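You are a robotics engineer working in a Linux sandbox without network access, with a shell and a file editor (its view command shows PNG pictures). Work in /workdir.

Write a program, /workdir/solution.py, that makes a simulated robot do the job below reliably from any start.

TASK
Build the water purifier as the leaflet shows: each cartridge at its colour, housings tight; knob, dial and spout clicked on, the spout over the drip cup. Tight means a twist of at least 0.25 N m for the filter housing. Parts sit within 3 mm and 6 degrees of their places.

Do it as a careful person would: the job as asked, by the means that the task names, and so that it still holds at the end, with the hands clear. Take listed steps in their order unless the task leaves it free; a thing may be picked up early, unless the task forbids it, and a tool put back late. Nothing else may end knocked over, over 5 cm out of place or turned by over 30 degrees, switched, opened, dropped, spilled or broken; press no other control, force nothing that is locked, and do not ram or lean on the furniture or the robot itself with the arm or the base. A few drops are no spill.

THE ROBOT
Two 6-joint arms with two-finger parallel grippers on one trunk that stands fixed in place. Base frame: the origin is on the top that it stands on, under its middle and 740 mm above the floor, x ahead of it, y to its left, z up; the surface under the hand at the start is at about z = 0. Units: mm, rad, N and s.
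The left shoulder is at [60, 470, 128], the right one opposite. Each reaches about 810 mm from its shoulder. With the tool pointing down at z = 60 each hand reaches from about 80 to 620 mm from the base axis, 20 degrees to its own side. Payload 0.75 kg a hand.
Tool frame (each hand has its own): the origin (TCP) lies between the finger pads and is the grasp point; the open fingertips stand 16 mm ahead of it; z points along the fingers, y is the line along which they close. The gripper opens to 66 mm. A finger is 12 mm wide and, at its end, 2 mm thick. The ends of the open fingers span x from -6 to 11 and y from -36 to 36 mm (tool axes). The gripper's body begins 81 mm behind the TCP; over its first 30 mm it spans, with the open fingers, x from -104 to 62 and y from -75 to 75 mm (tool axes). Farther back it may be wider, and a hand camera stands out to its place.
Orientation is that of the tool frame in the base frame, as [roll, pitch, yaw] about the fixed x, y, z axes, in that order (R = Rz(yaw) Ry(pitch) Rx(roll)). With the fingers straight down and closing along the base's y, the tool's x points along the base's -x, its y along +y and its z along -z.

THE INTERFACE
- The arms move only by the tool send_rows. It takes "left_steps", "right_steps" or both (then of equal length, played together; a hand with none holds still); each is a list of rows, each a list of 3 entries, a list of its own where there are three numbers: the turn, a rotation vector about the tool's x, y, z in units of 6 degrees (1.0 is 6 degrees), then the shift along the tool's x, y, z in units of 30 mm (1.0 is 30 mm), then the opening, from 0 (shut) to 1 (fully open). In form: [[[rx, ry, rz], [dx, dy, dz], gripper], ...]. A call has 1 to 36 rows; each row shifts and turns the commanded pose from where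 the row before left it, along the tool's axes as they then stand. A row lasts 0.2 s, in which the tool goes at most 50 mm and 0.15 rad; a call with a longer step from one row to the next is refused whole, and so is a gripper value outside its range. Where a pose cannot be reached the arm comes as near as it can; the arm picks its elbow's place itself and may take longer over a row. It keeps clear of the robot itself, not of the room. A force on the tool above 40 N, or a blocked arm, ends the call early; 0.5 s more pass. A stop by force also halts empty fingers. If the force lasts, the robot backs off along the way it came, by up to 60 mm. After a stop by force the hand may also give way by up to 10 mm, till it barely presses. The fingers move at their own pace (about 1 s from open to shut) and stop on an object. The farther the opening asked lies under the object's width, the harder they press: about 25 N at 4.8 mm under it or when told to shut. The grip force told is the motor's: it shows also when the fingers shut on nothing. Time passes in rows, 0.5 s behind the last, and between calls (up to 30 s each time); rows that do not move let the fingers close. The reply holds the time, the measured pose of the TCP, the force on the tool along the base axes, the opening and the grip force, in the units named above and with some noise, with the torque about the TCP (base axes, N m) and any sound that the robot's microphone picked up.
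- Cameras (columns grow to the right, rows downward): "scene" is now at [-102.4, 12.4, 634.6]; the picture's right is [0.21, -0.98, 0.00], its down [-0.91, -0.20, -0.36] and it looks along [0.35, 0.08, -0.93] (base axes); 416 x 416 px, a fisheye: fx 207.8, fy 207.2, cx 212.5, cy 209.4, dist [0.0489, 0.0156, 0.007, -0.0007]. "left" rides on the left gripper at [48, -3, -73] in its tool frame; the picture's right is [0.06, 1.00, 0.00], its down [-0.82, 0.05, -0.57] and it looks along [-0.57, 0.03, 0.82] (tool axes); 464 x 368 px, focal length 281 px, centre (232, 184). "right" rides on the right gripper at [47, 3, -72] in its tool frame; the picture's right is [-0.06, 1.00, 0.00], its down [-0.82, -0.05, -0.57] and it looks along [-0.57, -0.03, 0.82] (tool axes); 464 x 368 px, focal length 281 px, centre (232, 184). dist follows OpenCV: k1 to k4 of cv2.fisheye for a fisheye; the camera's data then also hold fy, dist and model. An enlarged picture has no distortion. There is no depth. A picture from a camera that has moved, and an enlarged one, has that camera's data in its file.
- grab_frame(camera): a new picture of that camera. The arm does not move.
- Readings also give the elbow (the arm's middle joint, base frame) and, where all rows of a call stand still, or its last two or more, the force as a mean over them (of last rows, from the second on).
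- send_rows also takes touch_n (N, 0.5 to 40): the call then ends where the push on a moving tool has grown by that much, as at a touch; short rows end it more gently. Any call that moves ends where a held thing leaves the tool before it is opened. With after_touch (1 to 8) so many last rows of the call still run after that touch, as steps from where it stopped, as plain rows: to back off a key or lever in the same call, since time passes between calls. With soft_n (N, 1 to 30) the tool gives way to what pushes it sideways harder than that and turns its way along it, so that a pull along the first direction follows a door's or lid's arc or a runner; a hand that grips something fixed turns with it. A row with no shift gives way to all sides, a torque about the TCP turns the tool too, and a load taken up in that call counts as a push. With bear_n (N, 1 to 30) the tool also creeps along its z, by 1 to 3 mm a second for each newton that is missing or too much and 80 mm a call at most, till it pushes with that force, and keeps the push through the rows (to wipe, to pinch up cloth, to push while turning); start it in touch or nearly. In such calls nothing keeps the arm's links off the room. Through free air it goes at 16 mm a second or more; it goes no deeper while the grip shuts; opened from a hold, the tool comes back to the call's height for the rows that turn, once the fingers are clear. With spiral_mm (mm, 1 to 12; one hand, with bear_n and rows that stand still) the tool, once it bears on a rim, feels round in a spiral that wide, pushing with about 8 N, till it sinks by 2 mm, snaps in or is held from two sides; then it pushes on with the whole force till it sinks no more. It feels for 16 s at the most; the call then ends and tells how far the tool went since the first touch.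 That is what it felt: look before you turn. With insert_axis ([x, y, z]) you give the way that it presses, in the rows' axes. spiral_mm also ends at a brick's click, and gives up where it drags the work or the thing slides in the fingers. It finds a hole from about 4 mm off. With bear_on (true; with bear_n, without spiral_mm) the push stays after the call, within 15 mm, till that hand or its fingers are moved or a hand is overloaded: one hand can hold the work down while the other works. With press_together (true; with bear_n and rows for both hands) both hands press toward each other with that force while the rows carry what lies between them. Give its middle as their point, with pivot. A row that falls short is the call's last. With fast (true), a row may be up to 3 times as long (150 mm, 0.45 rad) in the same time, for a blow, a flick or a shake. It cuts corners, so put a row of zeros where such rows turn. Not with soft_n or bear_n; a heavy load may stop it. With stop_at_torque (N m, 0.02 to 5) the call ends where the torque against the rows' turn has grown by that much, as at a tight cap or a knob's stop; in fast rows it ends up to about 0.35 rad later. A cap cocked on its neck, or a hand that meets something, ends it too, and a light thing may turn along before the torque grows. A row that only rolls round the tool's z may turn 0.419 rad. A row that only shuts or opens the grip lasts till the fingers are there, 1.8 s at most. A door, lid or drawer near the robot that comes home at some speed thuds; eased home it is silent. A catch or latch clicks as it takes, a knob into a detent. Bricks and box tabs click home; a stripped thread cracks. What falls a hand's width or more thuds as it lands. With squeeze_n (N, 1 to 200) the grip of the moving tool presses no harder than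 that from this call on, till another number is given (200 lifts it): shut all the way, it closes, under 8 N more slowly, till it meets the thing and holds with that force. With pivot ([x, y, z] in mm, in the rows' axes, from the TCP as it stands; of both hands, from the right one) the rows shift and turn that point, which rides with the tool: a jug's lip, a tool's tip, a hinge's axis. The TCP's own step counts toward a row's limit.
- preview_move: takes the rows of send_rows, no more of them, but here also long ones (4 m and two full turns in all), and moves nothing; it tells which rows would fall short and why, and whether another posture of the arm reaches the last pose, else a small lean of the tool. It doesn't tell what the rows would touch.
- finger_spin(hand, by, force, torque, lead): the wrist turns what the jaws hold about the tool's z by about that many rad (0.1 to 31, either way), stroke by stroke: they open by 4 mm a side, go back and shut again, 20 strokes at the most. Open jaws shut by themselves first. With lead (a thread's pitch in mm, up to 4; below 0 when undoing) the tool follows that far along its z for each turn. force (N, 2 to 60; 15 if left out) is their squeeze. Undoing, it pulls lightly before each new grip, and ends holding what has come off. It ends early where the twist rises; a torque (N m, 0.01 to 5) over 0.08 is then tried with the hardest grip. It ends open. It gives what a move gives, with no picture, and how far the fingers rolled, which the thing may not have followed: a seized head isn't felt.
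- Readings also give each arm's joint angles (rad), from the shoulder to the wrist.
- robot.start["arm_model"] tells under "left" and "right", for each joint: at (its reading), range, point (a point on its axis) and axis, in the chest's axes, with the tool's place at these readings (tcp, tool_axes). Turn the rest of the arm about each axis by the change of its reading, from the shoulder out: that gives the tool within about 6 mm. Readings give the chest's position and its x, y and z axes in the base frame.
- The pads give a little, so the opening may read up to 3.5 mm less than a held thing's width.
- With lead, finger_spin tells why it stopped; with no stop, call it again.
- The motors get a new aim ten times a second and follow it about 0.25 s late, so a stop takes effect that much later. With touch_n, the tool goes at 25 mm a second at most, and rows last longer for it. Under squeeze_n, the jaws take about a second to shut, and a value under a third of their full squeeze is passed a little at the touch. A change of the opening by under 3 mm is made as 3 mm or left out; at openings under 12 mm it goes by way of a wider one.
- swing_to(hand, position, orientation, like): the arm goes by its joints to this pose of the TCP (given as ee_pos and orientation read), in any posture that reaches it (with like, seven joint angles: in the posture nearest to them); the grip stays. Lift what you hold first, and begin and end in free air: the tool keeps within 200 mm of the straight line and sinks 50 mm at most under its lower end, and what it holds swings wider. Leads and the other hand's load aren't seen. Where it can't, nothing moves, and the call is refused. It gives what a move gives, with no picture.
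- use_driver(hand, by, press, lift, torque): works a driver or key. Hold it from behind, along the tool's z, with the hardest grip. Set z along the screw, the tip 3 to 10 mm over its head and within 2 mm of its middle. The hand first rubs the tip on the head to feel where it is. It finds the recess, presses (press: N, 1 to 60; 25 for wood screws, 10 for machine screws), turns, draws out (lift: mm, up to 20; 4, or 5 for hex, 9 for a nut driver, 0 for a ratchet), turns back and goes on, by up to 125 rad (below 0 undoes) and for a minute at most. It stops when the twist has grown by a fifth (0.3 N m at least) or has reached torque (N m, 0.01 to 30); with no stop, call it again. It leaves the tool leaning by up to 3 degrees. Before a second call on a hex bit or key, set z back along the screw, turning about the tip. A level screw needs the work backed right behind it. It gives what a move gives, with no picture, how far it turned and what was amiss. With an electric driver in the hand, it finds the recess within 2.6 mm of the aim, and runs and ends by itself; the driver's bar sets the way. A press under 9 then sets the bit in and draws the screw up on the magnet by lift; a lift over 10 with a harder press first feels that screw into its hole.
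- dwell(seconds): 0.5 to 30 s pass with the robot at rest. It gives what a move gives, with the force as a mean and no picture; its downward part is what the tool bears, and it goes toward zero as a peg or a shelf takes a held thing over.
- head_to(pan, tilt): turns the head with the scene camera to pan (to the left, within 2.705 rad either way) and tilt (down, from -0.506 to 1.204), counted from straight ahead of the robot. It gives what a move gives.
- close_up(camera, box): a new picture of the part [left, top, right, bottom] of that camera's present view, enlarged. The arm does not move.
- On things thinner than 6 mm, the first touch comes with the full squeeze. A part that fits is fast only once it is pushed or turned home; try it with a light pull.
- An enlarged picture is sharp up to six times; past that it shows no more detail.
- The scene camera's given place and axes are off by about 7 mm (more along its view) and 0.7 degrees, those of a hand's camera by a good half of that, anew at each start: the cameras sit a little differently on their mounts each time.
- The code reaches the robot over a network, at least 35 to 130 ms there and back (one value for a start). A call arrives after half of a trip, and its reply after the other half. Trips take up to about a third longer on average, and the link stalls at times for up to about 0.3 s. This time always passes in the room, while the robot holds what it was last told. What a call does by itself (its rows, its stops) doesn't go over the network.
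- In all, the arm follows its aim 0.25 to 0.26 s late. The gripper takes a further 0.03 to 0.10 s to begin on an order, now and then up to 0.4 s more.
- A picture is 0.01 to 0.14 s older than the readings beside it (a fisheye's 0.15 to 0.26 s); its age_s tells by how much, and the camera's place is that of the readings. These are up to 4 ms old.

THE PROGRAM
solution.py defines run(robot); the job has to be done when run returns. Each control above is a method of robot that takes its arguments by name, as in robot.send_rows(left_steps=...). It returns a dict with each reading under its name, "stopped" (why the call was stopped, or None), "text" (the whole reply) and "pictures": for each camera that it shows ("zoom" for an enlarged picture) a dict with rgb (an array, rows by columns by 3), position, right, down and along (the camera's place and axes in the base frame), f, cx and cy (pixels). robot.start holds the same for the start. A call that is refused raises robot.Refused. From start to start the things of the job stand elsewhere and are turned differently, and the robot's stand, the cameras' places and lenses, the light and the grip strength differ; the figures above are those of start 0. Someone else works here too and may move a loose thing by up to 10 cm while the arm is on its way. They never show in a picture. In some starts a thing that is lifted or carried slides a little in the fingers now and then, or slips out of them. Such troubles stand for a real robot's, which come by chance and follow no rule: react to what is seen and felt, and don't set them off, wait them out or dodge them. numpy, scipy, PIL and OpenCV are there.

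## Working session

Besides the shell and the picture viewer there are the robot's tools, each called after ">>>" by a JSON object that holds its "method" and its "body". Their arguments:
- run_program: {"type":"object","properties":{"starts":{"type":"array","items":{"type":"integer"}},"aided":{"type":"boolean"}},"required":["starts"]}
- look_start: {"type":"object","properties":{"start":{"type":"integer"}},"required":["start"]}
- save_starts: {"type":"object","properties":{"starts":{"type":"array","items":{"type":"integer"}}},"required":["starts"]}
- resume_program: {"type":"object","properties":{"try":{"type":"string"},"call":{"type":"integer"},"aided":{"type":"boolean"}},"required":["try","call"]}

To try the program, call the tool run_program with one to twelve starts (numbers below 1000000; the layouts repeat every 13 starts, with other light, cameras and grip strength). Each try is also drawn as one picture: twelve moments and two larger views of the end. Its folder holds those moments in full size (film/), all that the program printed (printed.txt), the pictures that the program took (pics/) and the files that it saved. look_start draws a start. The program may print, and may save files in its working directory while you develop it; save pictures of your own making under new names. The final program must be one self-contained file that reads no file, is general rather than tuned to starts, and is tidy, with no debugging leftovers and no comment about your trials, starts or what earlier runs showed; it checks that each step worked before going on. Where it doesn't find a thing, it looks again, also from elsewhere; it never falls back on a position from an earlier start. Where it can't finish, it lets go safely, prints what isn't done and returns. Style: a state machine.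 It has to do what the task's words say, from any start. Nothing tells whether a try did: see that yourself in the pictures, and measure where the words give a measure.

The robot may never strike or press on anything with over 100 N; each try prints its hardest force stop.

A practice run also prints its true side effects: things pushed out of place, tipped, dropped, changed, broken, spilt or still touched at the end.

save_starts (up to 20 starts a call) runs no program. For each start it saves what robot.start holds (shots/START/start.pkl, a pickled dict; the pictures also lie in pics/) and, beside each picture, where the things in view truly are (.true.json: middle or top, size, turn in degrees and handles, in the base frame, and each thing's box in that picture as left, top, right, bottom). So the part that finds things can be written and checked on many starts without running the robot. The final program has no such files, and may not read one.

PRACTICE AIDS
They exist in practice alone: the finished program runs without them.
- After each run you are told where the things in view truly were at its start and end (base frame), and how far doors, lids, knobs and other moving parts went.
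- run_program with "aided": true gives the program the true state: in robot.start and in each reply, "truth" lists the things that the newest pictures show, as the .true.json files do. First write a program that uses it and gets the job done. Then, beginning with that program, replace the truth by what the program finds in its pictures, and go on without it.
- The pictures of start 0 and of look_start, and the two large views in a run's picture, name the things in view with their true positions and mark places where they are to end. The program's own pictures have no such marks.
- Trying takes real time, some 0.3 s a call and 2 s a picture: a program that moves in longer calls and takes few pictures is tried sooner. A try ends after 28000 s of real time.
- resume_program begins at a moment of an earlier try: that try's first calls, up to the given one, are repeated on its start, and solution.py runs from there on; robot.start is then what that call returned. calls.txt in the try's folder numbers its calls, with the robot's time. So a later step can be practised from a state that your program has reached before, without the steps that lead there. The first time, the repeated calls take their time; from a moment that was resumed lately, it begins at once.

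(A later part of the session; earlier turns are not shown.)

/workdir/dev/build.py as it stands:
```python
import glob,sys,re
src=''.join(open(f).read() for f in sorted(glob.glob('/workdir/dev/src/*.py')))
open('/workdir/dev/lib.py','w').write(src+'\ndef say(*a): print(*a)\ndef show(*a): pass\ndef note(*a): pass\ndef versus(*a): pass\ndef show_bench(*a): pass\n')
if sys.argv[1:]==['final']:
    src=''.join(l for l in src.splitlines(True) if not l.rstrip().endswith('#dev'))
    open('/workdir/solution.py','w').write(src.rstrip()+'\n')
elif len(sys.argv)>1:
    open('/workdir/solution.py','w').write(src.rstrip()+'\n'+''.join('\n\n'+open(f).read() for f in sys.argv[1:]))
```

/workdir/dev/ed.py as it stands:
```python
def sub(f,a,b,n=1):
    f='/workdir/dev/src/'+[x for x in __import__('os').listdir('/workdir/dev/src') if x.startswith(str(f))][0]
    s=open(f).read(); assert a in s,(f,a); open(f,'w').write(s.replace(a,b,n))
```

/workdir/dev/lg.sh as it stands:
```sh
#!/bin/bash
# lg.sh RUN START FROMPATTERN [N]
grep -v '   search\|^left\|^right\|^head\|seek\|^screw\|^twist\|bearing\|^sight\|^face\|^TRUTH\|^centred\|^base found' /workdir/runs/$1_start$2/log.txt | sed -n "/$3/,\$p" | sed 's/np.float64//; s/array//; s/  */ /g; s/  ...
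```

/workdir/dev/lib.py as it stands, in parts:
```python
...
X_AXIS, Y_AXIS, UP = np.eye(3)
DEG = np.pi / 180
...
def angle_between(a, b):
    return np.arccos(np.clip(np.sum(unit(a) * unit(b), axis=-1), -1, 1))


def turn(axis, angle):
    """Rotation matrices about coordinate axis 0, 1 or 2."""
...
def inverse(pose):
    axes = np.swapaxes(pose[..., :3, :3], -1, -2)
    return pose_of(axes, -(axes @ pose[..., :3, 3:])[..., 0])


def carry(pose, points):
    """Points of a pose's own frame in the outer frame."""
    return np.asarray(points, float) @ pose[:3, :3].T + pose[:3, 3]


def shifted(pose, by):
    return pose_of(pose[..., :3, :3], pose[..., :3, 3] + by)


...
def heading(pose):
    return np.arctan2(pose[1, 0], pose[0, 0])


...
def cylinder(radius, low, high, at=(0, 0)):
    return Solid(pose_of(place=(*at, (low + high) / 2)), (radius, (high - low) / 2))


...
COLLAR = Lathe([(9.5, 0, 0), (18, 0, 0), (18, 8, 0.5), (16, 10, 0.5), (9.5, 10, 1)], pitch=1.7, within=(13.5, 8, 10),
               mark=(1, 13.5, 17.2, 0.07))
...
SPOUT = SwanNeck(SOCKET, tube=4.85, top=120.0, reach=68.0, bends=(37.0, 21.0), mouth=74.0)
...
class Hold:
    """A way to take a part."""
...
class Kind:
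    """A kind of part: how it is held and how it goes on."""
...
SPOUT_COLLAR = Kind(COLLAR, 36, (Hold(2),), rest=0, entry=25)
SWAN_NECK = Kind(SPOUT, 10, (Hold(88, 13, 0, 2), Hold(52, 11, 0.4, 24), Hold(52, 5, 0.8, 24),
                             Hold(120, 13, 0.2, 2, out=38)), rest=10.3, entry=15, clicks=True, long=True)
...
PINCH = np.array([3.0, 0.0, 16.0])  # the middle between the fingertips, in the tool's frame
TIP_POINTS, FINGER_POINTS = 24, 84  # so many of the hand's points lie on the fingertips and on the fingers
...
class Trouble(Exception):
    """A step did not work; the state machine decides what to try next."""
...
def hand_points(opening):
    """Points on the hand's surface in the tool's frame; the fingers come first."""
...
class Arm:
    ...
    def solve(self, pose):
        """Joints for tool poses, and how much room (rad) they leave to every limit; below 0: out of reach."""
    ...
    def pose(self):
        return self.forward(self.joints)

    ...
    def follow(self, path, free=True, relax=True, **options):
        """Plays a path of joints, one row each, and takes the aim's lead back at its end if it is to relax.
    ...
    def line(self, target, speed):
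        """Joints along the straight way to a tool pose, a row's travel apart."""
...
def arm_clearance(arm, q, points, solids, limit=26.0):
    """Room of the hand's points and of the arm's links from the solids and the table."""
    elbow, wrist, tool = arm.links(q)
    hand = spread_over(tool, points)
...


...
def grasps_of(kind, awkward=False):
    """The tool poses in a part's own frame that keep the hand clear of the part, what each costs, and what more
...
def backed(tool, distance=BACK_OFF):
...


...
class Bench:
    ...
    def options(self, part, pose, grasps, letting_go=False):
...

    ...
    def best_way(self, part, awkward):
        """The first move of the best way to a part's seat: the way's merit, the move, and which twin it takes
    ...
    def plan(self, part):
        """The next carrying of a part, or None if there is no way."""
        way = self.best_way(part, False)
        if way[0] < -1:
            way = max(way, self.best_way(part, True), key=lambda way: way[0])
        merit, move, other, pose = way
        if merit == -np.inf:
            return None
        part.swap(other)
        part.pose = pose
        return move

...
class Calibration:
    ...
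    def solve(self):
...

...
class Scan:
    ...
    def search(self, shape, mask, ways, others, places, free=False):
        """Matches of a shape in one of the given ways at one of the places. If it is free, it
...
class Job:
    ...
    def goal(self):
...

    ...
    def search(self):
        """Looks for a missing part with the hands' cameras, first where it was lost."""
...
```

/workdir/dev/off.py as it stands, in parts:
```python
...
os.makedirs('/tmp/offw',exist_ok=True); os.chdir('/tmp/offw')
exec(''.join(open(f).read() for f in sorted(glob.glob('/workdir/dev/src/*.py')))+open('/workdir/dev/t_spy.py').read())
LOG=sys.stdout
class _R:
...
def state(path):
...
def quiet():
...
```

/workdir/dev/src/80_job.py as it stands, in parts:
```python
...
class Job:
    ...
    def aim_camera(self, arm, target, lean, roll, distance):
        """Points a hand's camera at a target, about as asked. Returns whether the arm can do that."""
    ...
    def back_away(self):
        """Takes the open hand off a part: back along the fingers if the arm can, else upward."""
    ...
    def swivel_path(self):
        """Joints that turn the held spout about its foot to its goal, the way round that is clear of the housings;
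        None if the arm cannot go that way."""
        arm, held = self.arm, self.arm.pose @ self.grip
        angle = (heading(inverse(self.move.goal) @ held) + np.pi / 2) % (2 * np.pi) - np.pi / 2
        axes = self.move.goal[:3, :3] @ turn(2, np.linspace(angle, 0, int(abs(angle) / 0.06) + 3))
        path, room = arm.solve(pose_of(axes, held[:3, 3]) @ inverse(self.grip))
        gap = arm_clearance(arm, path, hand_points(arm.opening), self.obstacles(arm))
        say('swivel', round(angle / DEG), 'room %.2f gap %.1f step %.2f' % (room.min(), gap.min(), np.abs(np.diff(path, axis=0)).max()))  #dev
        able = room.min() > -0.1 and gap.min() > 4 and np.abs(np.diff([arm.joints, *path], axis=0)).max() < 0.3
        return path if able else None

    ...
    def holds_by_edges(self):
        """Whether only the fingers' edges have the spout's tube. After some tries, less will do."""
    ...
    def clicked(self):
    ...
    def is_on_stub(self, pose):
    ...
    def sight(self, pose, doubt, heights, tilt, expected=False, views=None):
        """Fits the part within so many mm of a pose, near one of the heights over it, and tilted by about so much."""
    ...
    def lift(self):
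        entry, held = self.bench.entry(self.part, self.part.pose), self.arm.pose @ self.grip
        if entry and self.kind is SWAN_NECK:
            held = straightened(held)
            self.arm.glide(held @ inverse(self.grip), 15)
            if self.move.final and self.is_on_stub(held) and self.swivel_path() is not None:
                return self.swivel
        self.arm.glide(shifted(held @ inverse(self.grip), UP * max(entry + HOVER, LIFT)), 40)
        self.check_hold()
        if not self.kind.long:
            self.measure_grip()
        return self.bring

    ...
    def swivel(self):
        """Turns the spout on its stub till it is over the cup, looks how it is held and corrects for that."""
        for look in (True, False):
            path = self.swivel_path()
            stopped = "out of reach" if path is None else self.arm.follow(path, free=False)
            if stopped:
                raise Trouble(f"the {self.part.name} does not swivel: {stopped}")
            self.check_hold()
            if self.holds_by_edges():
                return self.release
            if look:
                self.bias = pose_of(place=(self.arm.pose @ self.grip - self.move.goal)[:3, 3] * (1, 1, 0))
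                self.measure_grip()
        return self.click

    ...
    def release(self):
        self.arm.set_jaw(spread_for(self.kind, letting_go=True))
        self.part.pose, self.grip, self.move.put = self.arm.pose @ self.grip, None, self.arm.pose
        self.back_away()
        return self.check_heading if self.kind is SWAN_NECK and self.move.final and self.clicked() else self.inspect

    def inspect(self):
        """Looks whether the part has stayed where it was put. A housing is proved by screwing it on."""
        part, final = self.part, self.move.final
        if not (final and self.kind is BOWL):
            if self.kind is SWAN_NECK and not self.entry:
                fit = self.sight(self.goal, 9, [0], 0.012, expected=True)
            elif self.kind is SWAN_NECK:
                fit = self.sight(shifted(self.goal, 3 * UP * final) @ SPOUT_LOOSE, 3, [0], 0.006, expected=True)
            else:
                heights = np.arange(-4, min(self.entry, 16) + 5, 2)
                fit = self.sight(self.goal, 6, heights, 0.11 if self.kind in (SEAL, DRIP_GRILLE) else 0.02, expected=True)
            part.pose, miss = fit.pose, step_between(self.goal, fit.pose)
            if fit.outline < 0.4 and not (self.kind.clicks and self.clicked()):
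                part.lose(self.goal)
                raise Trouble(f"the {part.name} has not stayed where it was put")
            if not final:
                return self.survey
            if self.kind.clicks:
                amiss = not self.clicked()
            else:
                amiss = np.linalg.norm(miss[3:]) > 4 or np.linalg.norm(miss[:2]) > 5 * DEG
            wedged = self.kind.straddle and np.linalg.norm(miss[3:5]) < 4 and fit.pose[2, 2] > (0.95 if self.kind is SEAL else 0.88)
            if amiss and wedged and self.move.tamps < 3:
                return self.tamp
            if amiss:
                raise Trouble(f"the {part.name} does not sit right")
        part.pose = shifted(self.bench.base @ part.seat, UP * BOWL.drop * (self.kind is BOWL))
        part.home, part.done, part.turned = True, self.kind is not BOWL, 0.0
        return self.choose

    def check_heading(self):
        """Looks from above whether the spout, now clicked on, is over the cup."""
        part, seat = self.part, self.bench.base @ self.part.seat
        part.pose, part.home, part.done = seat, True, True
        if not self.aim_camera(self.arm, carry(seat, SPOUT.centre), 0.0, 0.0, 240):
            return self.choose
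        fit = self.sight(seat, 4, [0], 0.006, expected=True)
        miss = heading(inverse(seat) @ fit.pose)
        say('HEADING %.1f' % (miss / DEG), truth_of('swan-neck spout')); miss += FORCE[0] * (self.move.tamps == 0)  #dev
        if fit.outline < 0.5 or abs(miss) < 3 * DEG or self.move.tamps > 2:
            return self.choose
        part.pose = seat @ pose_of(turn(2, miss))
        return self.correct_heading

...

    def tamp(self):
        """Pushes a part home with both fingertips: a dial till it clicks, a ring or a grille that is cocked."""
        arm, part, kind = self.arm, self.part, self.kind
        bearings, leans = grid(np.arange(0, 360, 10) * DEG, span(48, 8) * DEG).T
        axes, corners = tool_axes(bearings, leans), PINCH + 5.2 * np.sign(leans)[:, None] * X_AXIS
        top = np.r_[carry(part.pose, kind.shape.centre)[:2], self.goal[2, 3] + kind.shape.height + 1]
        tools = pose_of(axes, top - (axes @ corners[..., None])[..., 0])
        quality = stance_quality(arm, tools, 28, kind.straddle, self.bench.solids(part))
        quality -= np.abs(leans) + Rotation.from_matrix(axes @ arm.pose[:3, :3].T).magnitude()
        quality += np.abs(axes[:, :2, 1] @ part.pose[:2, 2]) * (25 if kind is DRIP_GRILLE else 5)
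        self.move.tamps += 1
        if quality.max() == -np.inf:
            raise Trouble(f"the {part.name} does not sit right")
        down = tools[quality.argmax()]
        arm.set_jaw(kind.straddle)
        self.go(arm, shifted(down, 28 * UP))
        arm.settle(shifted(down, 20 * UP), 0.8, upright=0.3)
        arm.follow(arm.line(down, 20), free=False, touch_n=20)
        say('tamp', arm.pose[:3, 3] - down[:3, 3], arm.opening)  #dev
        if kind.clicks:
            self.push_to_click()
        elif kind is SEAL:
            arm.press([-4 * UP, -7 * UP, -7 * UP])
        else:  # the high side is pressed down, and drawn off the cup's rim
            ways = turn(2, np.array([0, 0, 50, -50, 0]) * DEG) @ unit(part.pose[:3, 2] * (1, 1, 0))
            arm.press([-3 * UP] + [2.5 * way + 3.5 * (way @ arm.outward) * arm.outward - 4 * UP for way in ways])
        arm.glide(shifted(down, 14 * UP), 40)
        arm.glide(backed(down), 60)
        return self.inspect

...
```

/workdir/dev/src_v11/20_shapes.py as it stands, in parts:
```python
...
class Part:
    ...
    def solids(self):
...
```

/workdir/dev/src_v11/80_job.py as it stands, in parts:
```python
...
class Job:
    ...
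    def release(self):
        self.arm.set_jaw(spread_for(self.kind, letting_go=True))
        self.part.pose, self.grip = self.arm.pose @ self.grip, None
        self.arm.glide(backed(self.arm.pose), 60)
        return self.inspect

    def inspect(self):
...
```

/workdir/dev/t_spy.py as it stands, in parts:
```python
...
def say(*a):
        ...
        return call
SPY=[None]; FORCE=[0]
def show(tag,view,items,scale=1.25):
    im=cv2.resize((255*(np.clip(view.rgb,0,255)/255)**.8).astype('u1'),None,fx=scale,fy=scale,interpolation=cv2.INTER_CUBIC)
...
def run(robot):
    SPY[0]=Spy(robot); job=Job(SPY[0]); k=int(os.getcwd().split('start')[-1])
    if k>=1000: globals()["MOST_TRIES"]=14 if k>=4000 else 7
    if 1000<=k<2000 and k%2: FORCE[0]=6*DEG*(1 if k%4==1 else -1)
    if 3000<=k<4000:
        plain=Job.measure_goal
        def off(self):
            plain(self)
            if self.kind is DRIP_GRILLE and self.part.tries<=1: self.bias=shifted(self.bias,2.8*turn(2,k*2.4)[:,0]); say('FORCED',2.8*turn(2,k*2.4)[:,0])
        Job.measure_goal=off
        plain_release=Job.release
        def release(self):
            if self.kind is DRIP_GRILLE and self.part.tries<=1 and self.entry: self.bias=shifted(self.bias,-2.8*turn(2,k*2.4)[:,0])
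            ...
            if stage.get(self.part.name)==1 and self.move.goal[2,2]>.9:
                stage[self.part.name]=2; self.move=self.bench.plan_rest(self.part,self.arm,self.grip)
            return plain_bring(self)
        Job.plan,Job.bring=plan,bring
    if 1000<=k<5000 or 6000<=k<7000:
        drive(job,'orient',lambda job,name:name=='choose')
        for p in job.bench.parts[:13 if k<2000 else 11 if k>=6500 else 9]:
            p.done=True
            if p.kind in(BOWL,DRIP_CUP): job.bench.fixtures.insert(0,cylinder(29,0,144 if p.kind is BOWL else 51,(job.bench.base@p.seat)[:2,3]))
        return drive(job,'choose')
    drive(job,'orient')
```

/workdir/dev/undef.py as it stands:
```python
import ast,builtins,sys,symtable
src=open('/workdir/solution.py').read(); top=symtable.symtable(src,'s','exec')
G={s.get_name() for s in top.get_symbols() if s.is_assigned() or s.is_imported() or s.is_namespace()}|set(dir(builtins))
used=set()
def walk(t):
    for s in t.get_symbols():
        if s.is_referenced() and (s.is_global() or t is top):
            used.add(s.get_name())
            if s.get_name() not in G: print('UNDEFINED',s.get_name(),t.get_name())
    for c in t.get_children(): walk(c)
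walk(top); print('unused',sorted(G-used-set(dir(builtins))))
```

```bash
cd /workdir/dev; grep -h 'PLAN spout collar\|PLAN spout [lr]' /workdir/runs/046_start73/log.txt | cut -c1-150; grep -n 'heard\|HEADING' /workdir/runs/056_start1043/log.txt | cut -c1-100; grep -h 'PLAN' /workdir/runs/04[3-9]_start*/log.txt /workdir/runs/05[0-6]_start*/log.txt | sed 's/np.float64//; s/array//' | awk '{for(i=1;i<=NF;i++) if($i=="merit" && $(i+1)<0.3) print}' | grep -v 'PLAN spout [lr]' | sed 's/  */ /g' | cut -c1-130 | sort | head -50
```

```text
PLAN spout collar left merit -0.19 seat leans 48 48 from [214.94 168.63  -0.02] truth [-1.3  0.6 -0.   0.   0. ]
PLAN spout left merit 0.36 seat leans 30 28 from [ 278.61 -172.78   11.76] truth [ 1.4  1.9 -0.8  3.5  4. ]
392:   ! 152 None ['heard: snap']
398:HEADING -0.6 [126.   3.] z[36.0, 161.0] tilt 0 yaw -2 base [274.0, 54.0, 28.0] 13.0
400:   ! 165 None ['heard: pop']
404:HEADING -3.1 [127.  -3.] z[32.0, 164.0] tilt 5 yaw 0 base [274.0, 54.0, 28.0] 13.0
409:HEADING -2.0 [128.  -2.] z[32.0, 164.0] tilt 4 yaw 1 base [274.0, 54.0, 28.0] 13.0
PLAN drip cup right merit -1.02 (([510., 109.]), (90.0)) leans 31 60 from [ 238.51 -283.61 21.98] truth [ -0.7 1.5 -0. 179.9 0. ]
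PLAN drip cup right merit -3.73 (([430., 29.]), (90.0)) leans 31 59 from [ 204.01 -437.16 21.98] truth [ -3.1 1. -0. 180. 0. ]
PLAN drip cup right merit -4.00 (([430., 29.]), (90.0)) leans 37 53 from [ 202.29 -436.71 21.96] truth [ -3.1 1.3 -0. 179.9 0. ]
PLAN drip cup right merit -4.43 (([ 197.78, -207.78]), (135.0)) leans 39 53 from [ 186.5 -197.99 8.11] truth [ -4.4 2.2 -13.9 178.
PLAN drip cup right merit 0.16 (([ 210., -280.]), (0.0)) leans 20 48 from [180.98 102.96 44.81] truth [ -3.9 292.8 22. 67.7 90. ]
PLAN drip cup right merit 0.22 (([ 477.78, -187.78]), (135.0)) leans 43 47 from [ 190.04 -300.46 20.93] truth [ -0.3 1.8 -1.1 178.
PLAN drip grille left merit -3.25 seat leans 33 48 from [399.81 45.19 44.11] truth [-0.4 1.1 -0.6 15.3 13. ]
PLAN drip grille left merit -3.54 seat leans 31 31 from [351.68 -21.74 25.94] truth [ 0.6 0.1 -0.6 0. 0. ]
PLAN drip grille left merit -3.60 seat leans 16 16 from [355.33 69.39 26.01] truth [ 1.9 1.8 -2.5 0.1 7. ]
PLAN drip grille left merit -3.62 seat leans 32 48 from [400.36 45.16 43.95] truth [ 0.1 1. -0.7 16.1 13. ]
PLAN drip grille left merit 0.25 (([234.5, 200. ]), (180.0)) leans 47 42 from [130.59 83.37 9.44] truth [ -1.3 -2.5 -0.1 179.4 180
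PLAN drip grille left merit 0.27 (([234.5, 200. ]), (180.0)) leans 42 47 from [139.33 83.67 9.69] truth [ -0.5 -2.2 0.2 179.5 180.
PLAN drip grille right merit -0.05 (([ 190. , -184.5]), (90.0)) leans 31 5 from [ 277.88 -119.78 25.74] truth [-185.4 -109.2 22.7 
PLAN drip grille right merit -0.44 (([ 210., -280.]), (0.0)) leans 23 48 from [138.53 25.64 64.52] truth [-5.2 2.1 18.4 50.3 21. ]
PLAN drip grille right merit -3.90 (([ 210., -280.]), (0.0)) leans 22 31 from [141.85 21.14 44.31] truth [ 0.3 0.5 -0.2 9.4 21. ]
PLAN drip grille right merit -5.38 (([ 210., -280.]), (0.0)) leans 17 37 from [141.34 19.27 44.22] truth [-0.3 -0.5 -0.6 20.3 21. 
PLAN flow knob left merit -4.65 seat leans 47 48 from [ 230.66 -118.51 15.48] truth [ 1.1 0.8 1.4 90.3 90. ]
PLAN flow knob right merit -3.66 seat leans 8 16 from [ 347.07 -347.52 6.38] truth [ 4.1 1.1 2. 16.4 90. ]
PLAN flow knob right merit -4.15 seat leans 8 8 from [ 352.63 -346.92 -0.03] truth [ 6.9 1.1 -4. 0. 90. ]
PLAN flow knob right merit -4.70 seat leans 17 24 from [ 344.51 -347.69 5.26] truth [ 2.9 0.7 0.3 24.8 90. ]
PLAN flow knob right merit -5.51 seat leans 36 48 from [ 346. -348.24 3.29] truth [ 6.8 3.5 -4.2 49.3 90. ]
PLAN month dial left merit -0.15 seat leans 38 48 from [456.02 -8.56 17.22] truth [ 5.1 -2.4 -0.4 70.2 90. ]
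PLAN month dial left merit -0.15 seat leans 38 48 from [456.05 -8.58 17.22] truth [ 5.2 -2.4 -0.4 70.2 90. ]
PLAN month dial left merit -4.40 seat leans 45 37 from [447.33 -8.05 16.97] truth [-4.3 -1.3 0.5 59.7 90. ]
PLAN month dial left merit -4.83 seat leans 48 48 from [428.95 -8.4 45.01] truth [-21.6 -2.6 26.3 79.1 90. ]
PLAN month dial left merit -4.86 seat leans 48 48 from [428.93 -8.39 45.01] truth [-21.6 -2.6 26.3 79.1 90. ]
PLAN month dial right merit -0.29 (([210., 193.]), (90.0)) leans 43 47 from [ 201.1 -403.94 13.93] truth [ -2.3 3.9 -0.1 180. 0. ]
PLAN month dial right merit -3.01 (([ 290., -240.]), (0.0)) leans 7 8 from [ 200.23 -406.23 -3.48] truth [-1.1 -0.5 -3.6 8.5 0. ]
PLAN month dial right merit -4.69 (([510., 20.]), (0.0)) leans 48 48 from [453.96 -10.35 -0. ] truth [ -3.3 -5.7 -13. 0. 90. ]
PLAN month dial right merit -4.76 (([510., 20.]), (0.0)) leans 48 48 from [453.91 -10.25 -0.01] truth [ -3.4 -5.6 -13. 0. 90. ]
PLAN sealing ring 1 left merit -1.35 seat leans 48 31 from [361.77 -41.53 34.35] truth [-2.3 -1. -2.3 21.8 20. ]
PLAN sealing ring 1 left merit -4.01 seat leans 16 8 from [390.23 80.65 34.39] truth [ 1.1 -0.9 -1.3 19.2 19. ]
PLAN sealing ring 1 left merit 0.02 (([250., 380.]), (0.0)) leans 45 24 from [406.89 72.88 36.19] truth [ 1.8 -0.4 -0.5 22.8 23. ]
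PLAN sealing ring 1 right merit -0.07 (([ 210., -220.]), (0.0)) leans 39 24 from [391.29 80.51 35.02] truth [ 2.1 -1. -0.6 18.6 19
PLAN sealing ring 1 right merit -3.63 seat leans 19 0 from [365.45 -44.9 33.9 ] truth [ 1.4 -4.1 -2.7 19.2 21. ]
PLAN sealing ring 1 right merit 0.11 seat leans 36 16 from [363.67 -41.36 36.06] truth [-0.4 -1.7 -0.6 20.9 21. ]
PLAN sealing ring 2 left merit -3.87 seat leans 12 0 from [298.15 -8.16 33.46] truth [ 0.3 0.4 -1.1 12.5 13. ]
PLAN sealing ring 2 left merit -3.87 seat leans 15 8 from [413.14 -10.13 33.84] truth [ 0.2 -0.9 -0.7 11.4 12. ]
PLAN sealing ring 2 right merit -4.37 seat leans 1 0 from [211.28 -13.02 33.18] truth [-3.1 1.6 6.7 1. 0. ]
PLAN sealing ring 2 right merit -5.99 seat leans 24 31 from [414.25 -14.63 26. ] truth [ 1.6 -5.5 -7.5 11.1 9. ]
PLAN sealing ring 3 left merit -0.10 (([230., 460.]), (0.0)) leans 41 24 from [397.46 -86. 35.46] truth [ 1.3 -0. -0.2 19.5 20. ]
PLAN sealing ring 3 left merit -0.13 seat leans 56 24 from [307.76 308.28 33.89] truth [ -9.7 -11.3 17.3 79.8 0. ]
PLAN sealing ring 3 right merit -0.28 seat leans 38 16 from [219.86 -35.52 36.68] truth [-0.7 -1.8 -0. 23.8 23. ]
PLAN sealing ring 3 right merit -3.30 (([ 510., -340.]), (0.0)) leans 2 0 from [395.76 -84.53 35.05] truth [ 0.3 -2.1 -2.5 1.7 23.
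PLAN sealing ring 3 right merit -3.86 seat leans 15 8 from [396.74 -86.29 34.88] truth [ 0.6 -0.3 -0.8 19.5 20. ]
PLAN sealing ring 3 right merit 0.06 seat leans 39 16 from [395.57 -84.16 36.87] truth [-0.3 -0.8 -0.8 24.1 23. ]
PLAN sediment cartridge right merit -0.54 seat leans 75 85 from [-33.45 -82.42 114.59] truth [ 4.5 9.9 65.2 128.4 90. ]
PLAN sediment cartridge right merit -0.82 seat leans 82 85 from [-18.21 -70.8 130.2 ] truth [ 5. 11.3 67.7 153.9 90. ]
PLAN sediment cartridge right merit -0.89 seat leans 85 85 from [-16.81 -74.97 127.55] truth [ 10. 12. 67.4 148.1 90. ]
PLAN sediment cartridge right merit -1.47 seat leans 67 85 from [ 44.71 -67.45 10.78] truth [17.6 7.9 27.3 39.6 90. ]
```

```bash
cd /workdir/dev; cat > q3.py <<'EOF'
from off import *
import re
for d in ('/workdir/runs/056_start1035','/workdir/runs/046_start73'):
    log=open(d+'/log.txt').read()
    m=re.search(r'-- (\d+) plan .*\nPLAN spout collar',log)
    job=state(d+'/s%04d_plan.pkl'%int(m.group(1))); b=job.bench; part=job.part; kind=part.kind
    for aw in (False,True):
        w=b.best_way(part,aw); print(d[-4:],aw,'%.2f'%w[0],w[1].arm.side,'%.2f'%w[1].merit,w[1].final,w[1].goal[:3,3],w[1].goal[2,2])
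    grasps,costs,push=grasps_of(kind,False); seat=b.base@part.seat
    print(seat[:3,3],[a.offsets for a in b.arms])
    for arm,(t,qa),(p,qb) in zip(b.arms,b.options(part,part.pose,grasps),b.options(part,seat,grasps,True)):
        print(arm.side,'take',qa,'\n put',qb,'\n lean',np.array([angle_between(g[:3,2],-UP) for g in grasps])/DEG)
EOF
python3 q3.py
```

```text
1035 False -5.01 left -4.99 True [137.6    8.91  26.  ] 0.9999999999999999
1035 True -1.13 left 0.81 False [186.46 223.54  17.5 ] 6.123233995736766e-17
[137.6    8.91  26.  ] [array([ 0.02,  0.  ,  0.  , -0.05, -0.01,  0.04]), array([-0.01,  0.  , -0.01,  0.  ,  0.05,  0.  ])]
left take [ 1.79  1.87  1.82  1.63  1.5   1.42  1.35  1.27  1.78  1.7   1.61  1.53  1.46  1.38 -3.53] 
 put [ -inf  -inf  -inf  -inf  -inf -5.42 -5.57 -4.8   -inf  -inf  -inf  -inf -4.89 -5.04 -5.45] 
 lean [ 0.  8. 16. 24. 31. 37. 43. 48.  8. 16. 24. 31. 37. 43. 48.]
right take [ -inf  -inf  -inf  0.95  0.86 -3.5   -inf  -inf  -inf  -inf  -inf  -inf  -inf  -inf  -inf] 
 put [ -inf  -inf  -inf  -inf  -inf  -inf  -inf -4.45  -inf  -inf  -inf  -inf  -inf -5.65  0.  ] 
 lean [ 0.  8. 16. 24. 31. 37. 43. 48.  8. 16. 24. 31. 37. 43. 48.]
rt73 False -0.16 left -0.19 True [135.81   7.89  26.  ] 1.0
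rt73 True -0.16 left -0.19 True [135.81   7.89  26.  ] 1.0
[135.81   7.89  26.  ] [array([ 0.02,  0.  ,  0.  , -0.05, -0.01,  0.04]), array([-0.01,  0.  , -0.01,  0.  ,  0.05, -0.  ])]
left take [ 1.78  1.87  1.82  1.63  1.51  1.43  1.35  1.27  1.78  1.7   1.61  1.53  1.46  1.38 -3.5 ] 
 put [ -inf  -inf  -inf  -inf  -inf -4.74 -4.89  0.06  -inf  -inf  -inf  -inf -4.21 -4.36 -4.83] 
 lean [ 0.  8. 16. 24. 31. 37. 43. 48.  8. 16. 24. 31. 37. 43. 48.]
right take [ -inf  -inf  -inf  0.84  0.75 -4.34  -inf  -inf  -inf  -inf  -inf  -inf  -inf  -inf  -inf] 
 put [ -inf  -inf  -inf  -inf  -inf  -inf -5.44 -0.08  -inf  -inf  -inf  -inf  -inf -4.99  0.07] 
 lean [ 0.  8. 16. 24. 31. 37. 43. 48.  8. 16. 24. 31. 37. 43. 48.]
```

```bash
cd /workdir/dev; grep -n '^COLLAR\|^HOUSING\|^CUP\|^KNOB\|^DIAL\|^GRILLE' -A2 src/20_shapes.py | cut -c1-200; cat > q3.py <<'EOF'
from off import *
import re
for d in ('/workdir/runs/046_start73',):
    log=open(d+'/log.txt').read()
    m=re.search(r'-- (\d+) plan .*\nPLAN spout collar',log)
    job=state(d+'/s%04d_plan.pkl'%int(m.group(1))); b=job.bench; part=job.part; kind=part.kind
    grasps,costs,push=grasps_of(kind,False); seat=b.base@part.seat
    for arm,(p,qb) in zip(b.arms,b.options(part,seat,grasps,True)):
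        for i in np.flatnonzero(qb>-9):
            tools=p[i]; ways=np.array([tools,backed(tools),shifted(tools,35*UP)]); q,room=arm.solve(ways)
            pts=hand_points(46)[TIP_POINTS:]; S=b.solids(part)
            g=np.array([arm_clearance(arm,q,pts,[s],60) for s in S]); j=np.argsort(g.min(1))[:3]
            print(arm.side,i,'%.2f'%qb[i],'z',tools[:3,2].round(2),'room %.2f'%room.min(),[(S[k].pose[:3,3].round().tolist(),g[k].round(1).tolist()) for k in j[:2]])
EOF
python3 q3.py
```

```text
261:HOUSING = ClearLathe([(0, 14, -1), (27, 14, -1), (27, 107, 0), (26.2, 110, 0), (24, 112.2, 0), (21, 113, 0),
262-                      (0, 113, -1)], HOLLOW, NUT, within=(20, 35, 104))
263:DIAL = Lathe([(0, 0, 0), (19.7, 0, 0), (19.7, 12.4, 0.3), (18.5, 14, 0.3), (0, 14, 0)], pitch=2, within=(16, 4, 12),
264-             mark=(-1, 1, 8, 0.2))
265:KNOB = Lathe([(0, 0, 0), (14.6, 0, 0), (14.6, 18.3, 0.3), (13.5, 20, 0.3), (0, 20, 0)], pitch=1.7, within=(11, 4, 17),
266-             mark=(-1, 1, 8, 0.2))
267:CUP = Lathe([(0, 0, 0), (26, 0, 0), (27, 1, 0), (27, 22, 1), (24.1, 22, 1), (24.1, 17, 0.3), (20.9, 17, 0.5),
268-             (20.9, 5, 0.3), (0, 5, 0)], within=(21, 3, 14), mark=(1, 16, 25, 0.12))
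269:GRILLE = Lathe([(0, 0, 0), (22, 0, 0), (23.5, 1.5, 0), (23.5, 9, 0.7), (0, 9, 0)], within=(20.5, 7, 9),
270-               mark=(1, 1, 16, 0.3))
271:COLLAR = Lathe([(9.5, 0, 0), (18, 0, 0), (18, 8, 0.5), (16, 10, 0.5), (9.5, 10, 1)], pitch=1.7, within=(13.5, 8, 10),
272-               mark=(1, 13.5, 17.2, 0.07))
273-SOCKET = Lathe([(0, 0, 0), (11, 0, 0), (11, 29, 0.5), (10.4, 30.2, 0.5), (5, 30.2, -1), (0, 30.2, 0)], pitch=2,
left 5 -4.74 z [-0.02 -0.6  -0.8 ] room 0.02 [([210.0, 8.0, 88.0], [2.0, 24.8, 2.0]), ([210.0, 8.0, 89.0], [9.1, 31.9, 9.1])]
left 6 -4.89 z [-0.09 -0.68 -0.73] room 0.07 [([210.0, 8.0, 88.0], [1.2, 25.0, 1.2]), ([210.0, 8.0, 89.0], [8.3, 32.1, 8.3])]
left 7 0.06 z [-0.02 -0.74 -0.67] room 0.02 [([141.0, 77.0, 37.0], [5.6, 30.6, 34.0]), ([141.0, 77.0, 46.0], [6.0, 27.6, 32.0])]
left 12 -4.21 z [-0.02 -0.6  -0.8 ] room 0.02 [([210.0, 8.0, 88.0], [3.6, 26.6, 3.6]), ([141.0, 77.0, 37.0], [10.1, 40.8, 37.7])]
left 13 -4.36 z [-0.09 -0.68 -0.73] room 0.08 [([210.0, 8.0, 88.0], [2.7, 26.0, 2.7]), ([141.0, 77.0, 37.0], [4.2, 34.7, 34.8])]
left 14 -4.83 z [-0.02 -0.74 -0.67] room 0.02 [([141.0, 77.0, 46.0], [2.2, 26.1, 30.9]), ([141.0, 77.0, 37.0], [2.4, 29.1, 32.0])]
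right 6 -5.44 z [-0.12  0.67 -0.73] room 0.04 [([210.0, 8.0, 88.0], [-0.0, 23.1, -0.0]), ([210.0, 8.0, 89.0], [7.1, 30.2, 7.1])]
right 7 -0.08 z [-0.06  0.74 -0.67] room 0.00 [([210.0, 8.0, 88.0], [6.0, 33.3, 6.0]), ([210.0, 8.0, 38.0], [11.7, 55.2, 31.7])]
right 13 -4.99 z [-0.12  0.67 -0.73] room 0.04 [([210.0, 8.0, 88.0], [1.2, 24.0, 1.2]), ([210.0, 8.0, 89.0], [8.3, 31.1, 8.3])]
right 14 0.07 z [-0.06  0.74 -0.67] room 0.00 [([210.0, 8.0, 88.0], [7.5, 34.3, 7.5]), ([223.0, -146.0, 125.0], [29.3, 9.2, 45.3])]
```

```bash
cd /workdir/dev; cat > e.py <<'EOF'
from ed import sub
sub(20,'''SPOUT_COLLAR = Kind(COLLAR, 36, (Hold(2),)''','''SPOUT_COLLAR = Kind(COLLAR, 36, (Hold(2), Hold(4.5, cost=0.5))''')
sub(50,'''    leans = np.array([0, 8, 16, 24, 31, 37, 43, 48] + ([] if slim else [56, 65, 75, 85, 95])) * DEG
''','''    steep = [56, 65, 75, 85, 95] if not slim else [53, 58] if kind is SPOUT_COLLAR else []
    leans = np.array([0, 8, 16, 24, 31, 37, 43, 48] + steep) * DEG
''')
EOF
python3 e.py;  cat > q3.py <<'EOF'
from off import *
import re
seen={}
for d in ['/workdir/runs/056_start1035','/workdir/runs/046_start73']+sorted(glob.glob('/workdir/runs/0[45][0-9]_start*'))[::-1]:
    k=int(d.split('start')[-1]); L=k%13
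    if L in seen and k not in(73,): continue
    try:
        log=open(d+'/log.txt').read()
        m=re.search(r'-- (\d+) plan .*\n(PLAN spout collar.*)',log)
        job=state(d+'/s%04d_plan.pkl'%int(m.group(1))); b=job.bench; part=job.part; kind=part.kind
    except: continue
    seen[L]=1
    w=b.best_way(part,False); mv=w[1]
    print(L,k,'%.2f'%w[0],mv.arm.side,'%.2f'%mv.merit,mv.final,'lean %.0f'%(angle_between(mv.put[:3,2],-UP)/DEG),'h %.1f'%carry(inverse(w[3])@mv.take,PINCH)[2],'|',m.group(2)[17:62])
    if L==8:
        grasps,costs,push=grasps_of(kind,False); seat=b.base@part.seat
        for arm,(t,qa),(p,qb) in zip(b.arms,b.options(part,part.pose,grasps),b.options(part,seat,grasps,True)):
            print([(int(angle_between(g[:3,2],-UP)/DEG+.5),round(carry(g,PINCH)[2]),round(x,1),round(y,1)) for g,x,y in zip(grasps,qa.tolist(),qb.tolist()) if y>-3])
EOF
python3 q3.py
```

```text
8 1035 -5.01 left -4.99 True lean 37 h 5.2 |  left merit 0.81 (array([186.46, 223.54]), np
[]
[(48, 6, -inf, 0.0), (48, 8, -inf, 0.0)]
8 73 -0.16 left -0.19 True lean 48 h 5.9 |  left merit -0.19 seat leans 48 48 from [214.
[(48, 6, 1.3, 0.1), (48, 8, 1.4, 0.1)]
[(48, 6, -inf, -0.1), (48, 6, -inf, 0.1), (48, 8, -inf, -0.1), (48, 8, -inf, 0.1)]
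1 1054 1.33 left 1.28 True lean 24 h 4.1 |  left merit 1.28 seat leans 24 24 from [488.7
9 1049 1.44 left 1.40 True lean 31 h 4.7 |  left merit 1.40 seat leans 31 31 from [313.5
3 1043 1.72 left 1.68 True lean 16 h 3.4 |  left merit 1.68 seat leans 16 16 from [480.7
0 1040 0.72 left 0.68 True lean 37 h 5.2 |  left merit 0.68 seat leans 37 37 from [246.1
12 1039 1.75 left 1.70 True lean 24 h 4.1 |  left merit 1.70 seat leans 24 24 from [178.0
10 1037 1.75 left 1.70 True lean 16 h 3.4 |  left merit 1.70 seat leans 16 16 from [262.5
4 1031 1.54 right 1.49 True lean 16 h 3.4 |  right merit 1.49 seat leans 16 16 from [216.
2 1016 1.20 right 1.16 True lean 24 h 4.1 |  right merit 1.16 seat leans 24 24 from [432.
5 1019 1.38 right 1.34 True lean 16 h 3.4 |  right merit 1.34 seat leans 16 16 from [184.
11 1012 1.19 right 1.15 True lean 31 h 4.7 |  right merit 1.15 seat leans 31 31 from [206.
7 4011 -0.08 left 2.32 False lean 0 h 2.0 |  left merit 2.35 (array([290., 180.]), np.flo
8 73 -0.16 left -0.19 True lean 48 h 5.9 |  left merit -0.19 seat leans 48 48 from [214.
[(48, 6, 1.3, 0.1), (48, 8, 1.4, 0.1)]
[(48, 6, -inf, -0.1), (48, 6, -inf, 0.1), (48, 8, -inf, -0.1), (48, 8, -inf, 0.1)]
6 71 1.56 right 1.52 True lean 16 h 3.4 |  right merit 1.52 seat leans 16 16 from [173.
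```

```bash
cd /workdir/dev; cat > e.py <<'EOF'
from ed import sub
import re
sub(50,'''    steep = [56, 65, 75, 85, 95] if not slim else [53, 58] if kind is SPOUT_COLLAR else []
    leans = np.array([0, 8, 16, 24, 31, 37, 43, 48] + steep) * DEG
''','''    leans = np.array([0, 8, 16, 24, 31, 37, 43, 48] + ([] if slim else [56, 65, 75, 85, 95])) * DEG
''')
sub(55,'''        way = self.best_way(part, False)
        if way[0] < -1:
''','''        way = self.best_way(part, False)
        upright = way[3][2, 2] > 0.9  # then it is better cramped than laid on its side, where it may roll away
        if way[0] == -np.inf or way[0] < -1 and not upright:
''')
s=open('src/80_job.py').read()
a=s.index('    def check_heading(self):'); b=s.index('    def tamp(self):')
open('src/80_job.py','w').write(s[:a]+s[b:])
sub(80,'''        self.part.pose, self.grip, self.move.put = self.arm.pose @ self.grip, None, self.arm.pose
        self.back_away()
        return self.check_heading if self.kind is SWAN_NECK and self.move.final and self.clicked() else self.inspect
''','''        self.part.pose, self.grip = self.arm.pose @ self.grip, None
        self.back_away()
        return self.inspect
''')
sub(80,'''            elif self.kind is SWAN_NECK:
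                fit = self.sight(shifted''','''            elif self.kind is SWAN_NECK and self.clicked():  # from above, which shows whether it is over the cup
                self.aim_camera(self.arm, carry(self.goal, SPOUT.centre), 0.0, 0.0, 240)
                fit = self.sight(self.goal, 3, [0], 0.006, expected=True)
            elif self.kind is SWAN_NECK:
                fit = self.sight(shifted''')
sub(80,'''                amiss = not self.clicked()
''','''                amiss = not self.clicked() or self.kind is SWAN_NECK and fit.outline > 0.6 and abs(miss[2]) > 8 * DEG
''')
sub(80,'''        angle = (heading(inverse(self.move.goal) @ held) + np.pi / 2) % (2 * np.pi) - np.pi / 2
        axes = self.move.goal[:3, :3] @ turn(2, np.linspace(angle, 0, int(abs(angle) / 0.06) + 3))
''','''        seat = self.bench.base @ self.part.seat
        start, end = ((heading(inverse(seat) @ pose) + np.pi / 2) % (2 * np.pi) - np.pi / 2
                      for pose in (held, self.move.goal))
        axes = seat[:3, :3] @ turn(2, np.linspace(start, end, int(abs(end - start) / 0.06) + 3))
''')
sub(80,"say('swivel', round(angle / DEG),","say('swivel', round(start / DEG), round(end / DEG),")
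sub(80,'''            if self.move.final and self.is_on_stub(held) and self.swivel_path() is not None:''','''            if self.is_on_stub(held) and self.is_on_stub(self.move.goal) and self.swivel_path() is not None:''')
sub(80,'''        """Turns the spout on its stub till it is over the cup, looks how it is held and corrects for that."""''','''        """Turns the spout on its stub; before it is clicked on, looks how it is held and corrects for that."""''')
sub(80,'''            if self.holds_by_edges():
                return self.release
            if look:''','''            if self.holds_by_edges() or not self.move.final:
                return self.release
            if look:''')
s=open('t_spy.py').read()
s=s.replace("SPY=[None]; FORCE=[0]\n","SPY=[None]\n").replace("    if 1000<=k<2000 and k%2: FORCE[0]=6*DEG*(1 if k%4==1 else -1)\n","").replace("cylinder(29,0,144","cylinder(27,0,144")
open('t_spy.py','w').write(s)
EOF
python3 e.py; python3 build.py t_spy.py; python3 undef.py; ./lg.sh 056 1040 'PLAN spout right' 40; ./lg.sh 056 1037 'PLAN spout right' 30
```

```text
unused ['io', 'load_state', 'run', 'sys']
PLAN spout right merit 0.87 (([140.63, 54.85]), (94.6132861622498)) leans 23 26 from [ 345.02 -151.6 11.94] truth [-1.8 -0.6 -0.6 3.5 4. ]
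98:approach 100:locate support False 0.01 0.09 [-8.13 4.32 0.01]
102:grasp grasp err 0.6 opening 9.9 force 32.6 shift [-0.39 -0.57 -0.07]
107:lift 109:bring 110:align grip 0.68/0.72 vis 0.56 [ 0.3 -0.61 0.43 1.32 0.23 -1.73] opening 9.5 truth [-1.8 -4.1 -2. 0.4 2. ] before [-1.9 -2.6 -2.9 0.2 2. ]
115:line_up pair [0.97 0.95] [[251.0, 119.0, 137.0], [-36.0, 276.0, 137.0]] 0.8960936015754283
socket stub 0.67/0.68 vis 0.94 [2.83 0.16 0.06] [-0.34 -0. -0. ] spout 0.61/0.66 vis 0.65 [0.26 0.94 1.21] [ 2.09 1.37 -0.32]
socket stub 0.71/0.72 vis 0.94 [-2.24 -0.29 -0.6 ] [-0.52 -0. 0. ] spout 0.68/0.73 vis 0.53 [0.19 0.02 0.89] [ 1.19 0.45 -0.96]
line-up [-0.35 -1.5 0.43 2.21 -0.34 1.01] miss [ 1.05 1.36 20.55]
124:insert down to 5 [-0.41 -0.55 6.23] [0.9, 2.0, 0.1]
down to 2 [0.23 0.23 1.56] [0.3, 1.5, -0.7]
129:release 131:inspect 132:survey 141:plan PLAN spout left merit 1.32 (([140.63, 54.85]), (64.61328616224982)) leans 12 11 from [138.54 49.17 37.95] truth [-0.5 -3.9 -0.4 4.9 4. ]
141:approach 143:locate support True 0.91 0.32 [0.59 0.05 0.43]
145:grasp grasp err 0.5 opening 9.5 force 33.4 shift [-1.16 -0.56 0.13]
149:lift 151:bring 152:align grip 0.76/0.80 vis 0.36 [-1.28 1.07 0.45 -0.36 0.44 -2.83] opening 9.5 truth [0.8 0.2 1.6 1.5 1. ] before [-1.2 0.7 -1. 0.1 1. ]
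158:line_up pair [1. 0.97] [[13.0, -229.0, 328.0], [144.0, -267.0, 65.0]] 0.734325730687915
socket stub 0.73/0.76 vis 1.00 [-2.03 -2.29 -0.83] [ 0.1 -0. -0. ] spout 0.67/0.70 vis 0.50 [-0.21 0.04 0.19] [-0.34 -0.14 -0.11]
socket stub 0.72/0.70 vis 0.73 [-0.01 -0.74 0.43] [0.01 0. 0. ] spout 0.71/0.75 vis 0.62 [ 0.35 -0.12 -0.62] [0.7 1.17 0.26]
line-up [-1.18 -0.64 0.02 -0.71 2.03 -0.82] miss [ 0.01 1.33 19.72]
167:insert down to 5 [ 0.13 -1.02 6.51] [1.6, -3.6, 1.0]
down to 5 [-0.54 -0.22 4.04] [-0.9, 2.0, -3.4]
down to 2 [-0.61 -0.35 1.88] [-1.5, 2.7, -1.0]
175:release 177:inspect 178:survey 187:plan PLAN spout left merit 1.31 seat leans 48 43 from [140.16 54.46 39.67] truth [0.7 0.3 1.4 4.7 4. ]
187:approach 189:locate support True 0.84 0.17 [-0.04 -0.64 0.8 ]
191:grasp grasp err 0.8 opening 9.5 force 33.1 shift [-0.94 0.08 0.55]
195:lift swivel 0 room 0.22 gap 26.0 step 0.00
196:swivel swivel 0 room 0.22 gap 26.0 step 0.00
grip 0.69/0.77 vis 0.29 [ 0.64 -0.85 0.7 2.34 -0.1 1.99] opening 9.5 truth [-1.3 -3.5 2.3 1.1 2. ] before [-0.5 -0.8 1.5 0.2 2. ]
swivel 0 room 0.23 gap 26.0 step 0.00
203:click  ! 205 None ['heard: snap']
206:release 208:check_heading 208:choose 208:finish 
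PLAN spout right merit 1.24 seat leans 47 43 from [ 405.41 -118.32 11.96] truth [ 1.9 1.7 -0.6 3.7 4. ]
97:approach 99:locate support False 0.00 0.00 [-3. -1.5 0. ]
101:grasp grasp err 0.4 opening 9.7 force 28.0 shift [-0.33 0.41 0.69]
110:lift 112:bring 113:align grip 0.45/0.48 vis 0.52 [ 0.22 -0.1 0.98 0.73 -0.61 -1. ] opening 9.7 truth [-3.5 -3.5 -0.8 0.5 0. ] before [-3.2 -2.3 -1. 0.3 0. ]
127:line_up pair [0.95 0.93] [[62.0, 207.0, 105.0], [-191.0, 203.0, 135.0]] 0.8037108565905692
socket stub 0.63/0.64 vis 0.98 [0.78 0.78 0.22] [-0.06 -0. -0. ] spout 0.52/0.56 vis 0.43 [0.09 0.06 1.37] [ 3.41 -0.44 0.08]
socket stub 0.69/0.71 vis 1.00 [0.5 0.04 0.39] [-0.41 -0. 0. ] spout 0.57/0.63 vis 0.46 [-0.03 -0. -0.01] [-0.44 -0.71 -0.48]
line-up [ 1.08 -0.49 -0.02 0.76 3.9 0.51] miss [-0.31 1.33 26.81]
pair [0.95 0.93] [[62.0, 207.0, 105.0], [-191.0, 203.0, 135.0]] 0.8037108565905692
socket stub 0.70/0.70 vis 0.95 [0.96 0.1 0.43] [-0.4 -0. 0. ] spout 0.61/0.66 vis 0.47 [-0.34 -0.02 0.85] [-0.04 0.04 0.21]
socket stub 0.63/0.64 vis 0.94 [0.75 0.69 0.38] [-0.08 -0. -0. ] spout 0.51/0.58 vis 0.43 [-0.17 0.06 0.02] [-0.16 -0.26 0. ]
line-up [-0.58 -0.63 0. -0.11 -0.13 -0.05] miss [ 0.42 0.22 23.55]
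158:insert  ! 159 stopped in row 3 (right hand): the force on the tool changed by as much as was asked; the commanded pose now lies on the row's line, as far along as the tool got []
TROUBLE insert the right arm was stopped: stopped in row 3 (right hand): the force on the tool changed by as much as was asked; the commanded pose now lies on the row's line, as far along as the tool got
160:withdraw grip 0.52/0.55 vis 0.44 [-0.11 0.43 -0.46 -2.23 0.02 -0.11] opening 9.7 truth [-3.5 1.6 0.2 0.8 1. ] before [-3.9 0.2 -1.7 0.4 1. ]
166:bring 167:align grip 0.51/0.54 vis 0.52 [-0.13 -0.03 2. 0.22 -1.44 -0.03] opening 9.7 truth [-3.8 1.5 1.4 1.3 1. ] before [-4. 1.7 1.5 0.2 1. ]
181:line_up pair [0.95 0.93] [[62.0, 207.0, 105.0], [-191.0, 203.0, 135.0]] 0.8037108565905692
socket stub 0.68/0.70 vis 0.98 [0.55 0.19 0.46] [-0.32 -0. -0. ] spout 0.57/0.65 vis 0.46 [-0.06 0. 1.19] [ 0.54 -0.5 0.05]
socket stub 0.62/0.64 vis 1.00 [0.85 0.45 0.19] [-0.09 -0. -0. ] spout 0.51/0.55 vis 0.42 [ 0.04 -0.56 1.57] [-0.02 -0.75 -0.1 ]
line-up [ 0.61 -1.36 -0.08 0.39 -0.48 -0.97] miss [-0.04 1.78 27.3 ]
191:insert down to 8 [-0.39 -1.37 6.75] [-7.7, -9.0, -4.0]
down to 4 [-0.55 -1.51 2.48] [-5.6, -5.6, -1.8]
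196:click  ! 198 None ['heard: snap']
199:release 201:check_heading HEADING 1.8 [128. 3.] z[36.0, 161.0] tilt 0 yaw 2 base [305.0, 68.0, 28.0] -3.0
204:choose 204:finish 
```

```bash
cd /workdir/dev; cat > e.py <<'EOF'
from ed import sub
sub(40,'''        stopped = self.follow(self.line(target, speed), **options)
        if stopped:
            raise Trouble(f"the {self.side} arm was stopped: {stopped}")

    def settle''','''        """Moves straight. The joints' friction can pass for a touch, so only a second touch counts."""
        for _ in range(1 + ("touch_n" in options)):
            stopped = self.follow(self.line(target, speed), **options)
            if not stopped:
                return
        raise Trouble(f"the {self.side} arm was stopped: {stopped}")

    def settle''')
EOF
python3 e.py; python3 build.py t_spy.py; python3 undef.py; cp -r src src_v12
```

```text
unused ['io', 'load_state', 'run', 'sys']
```

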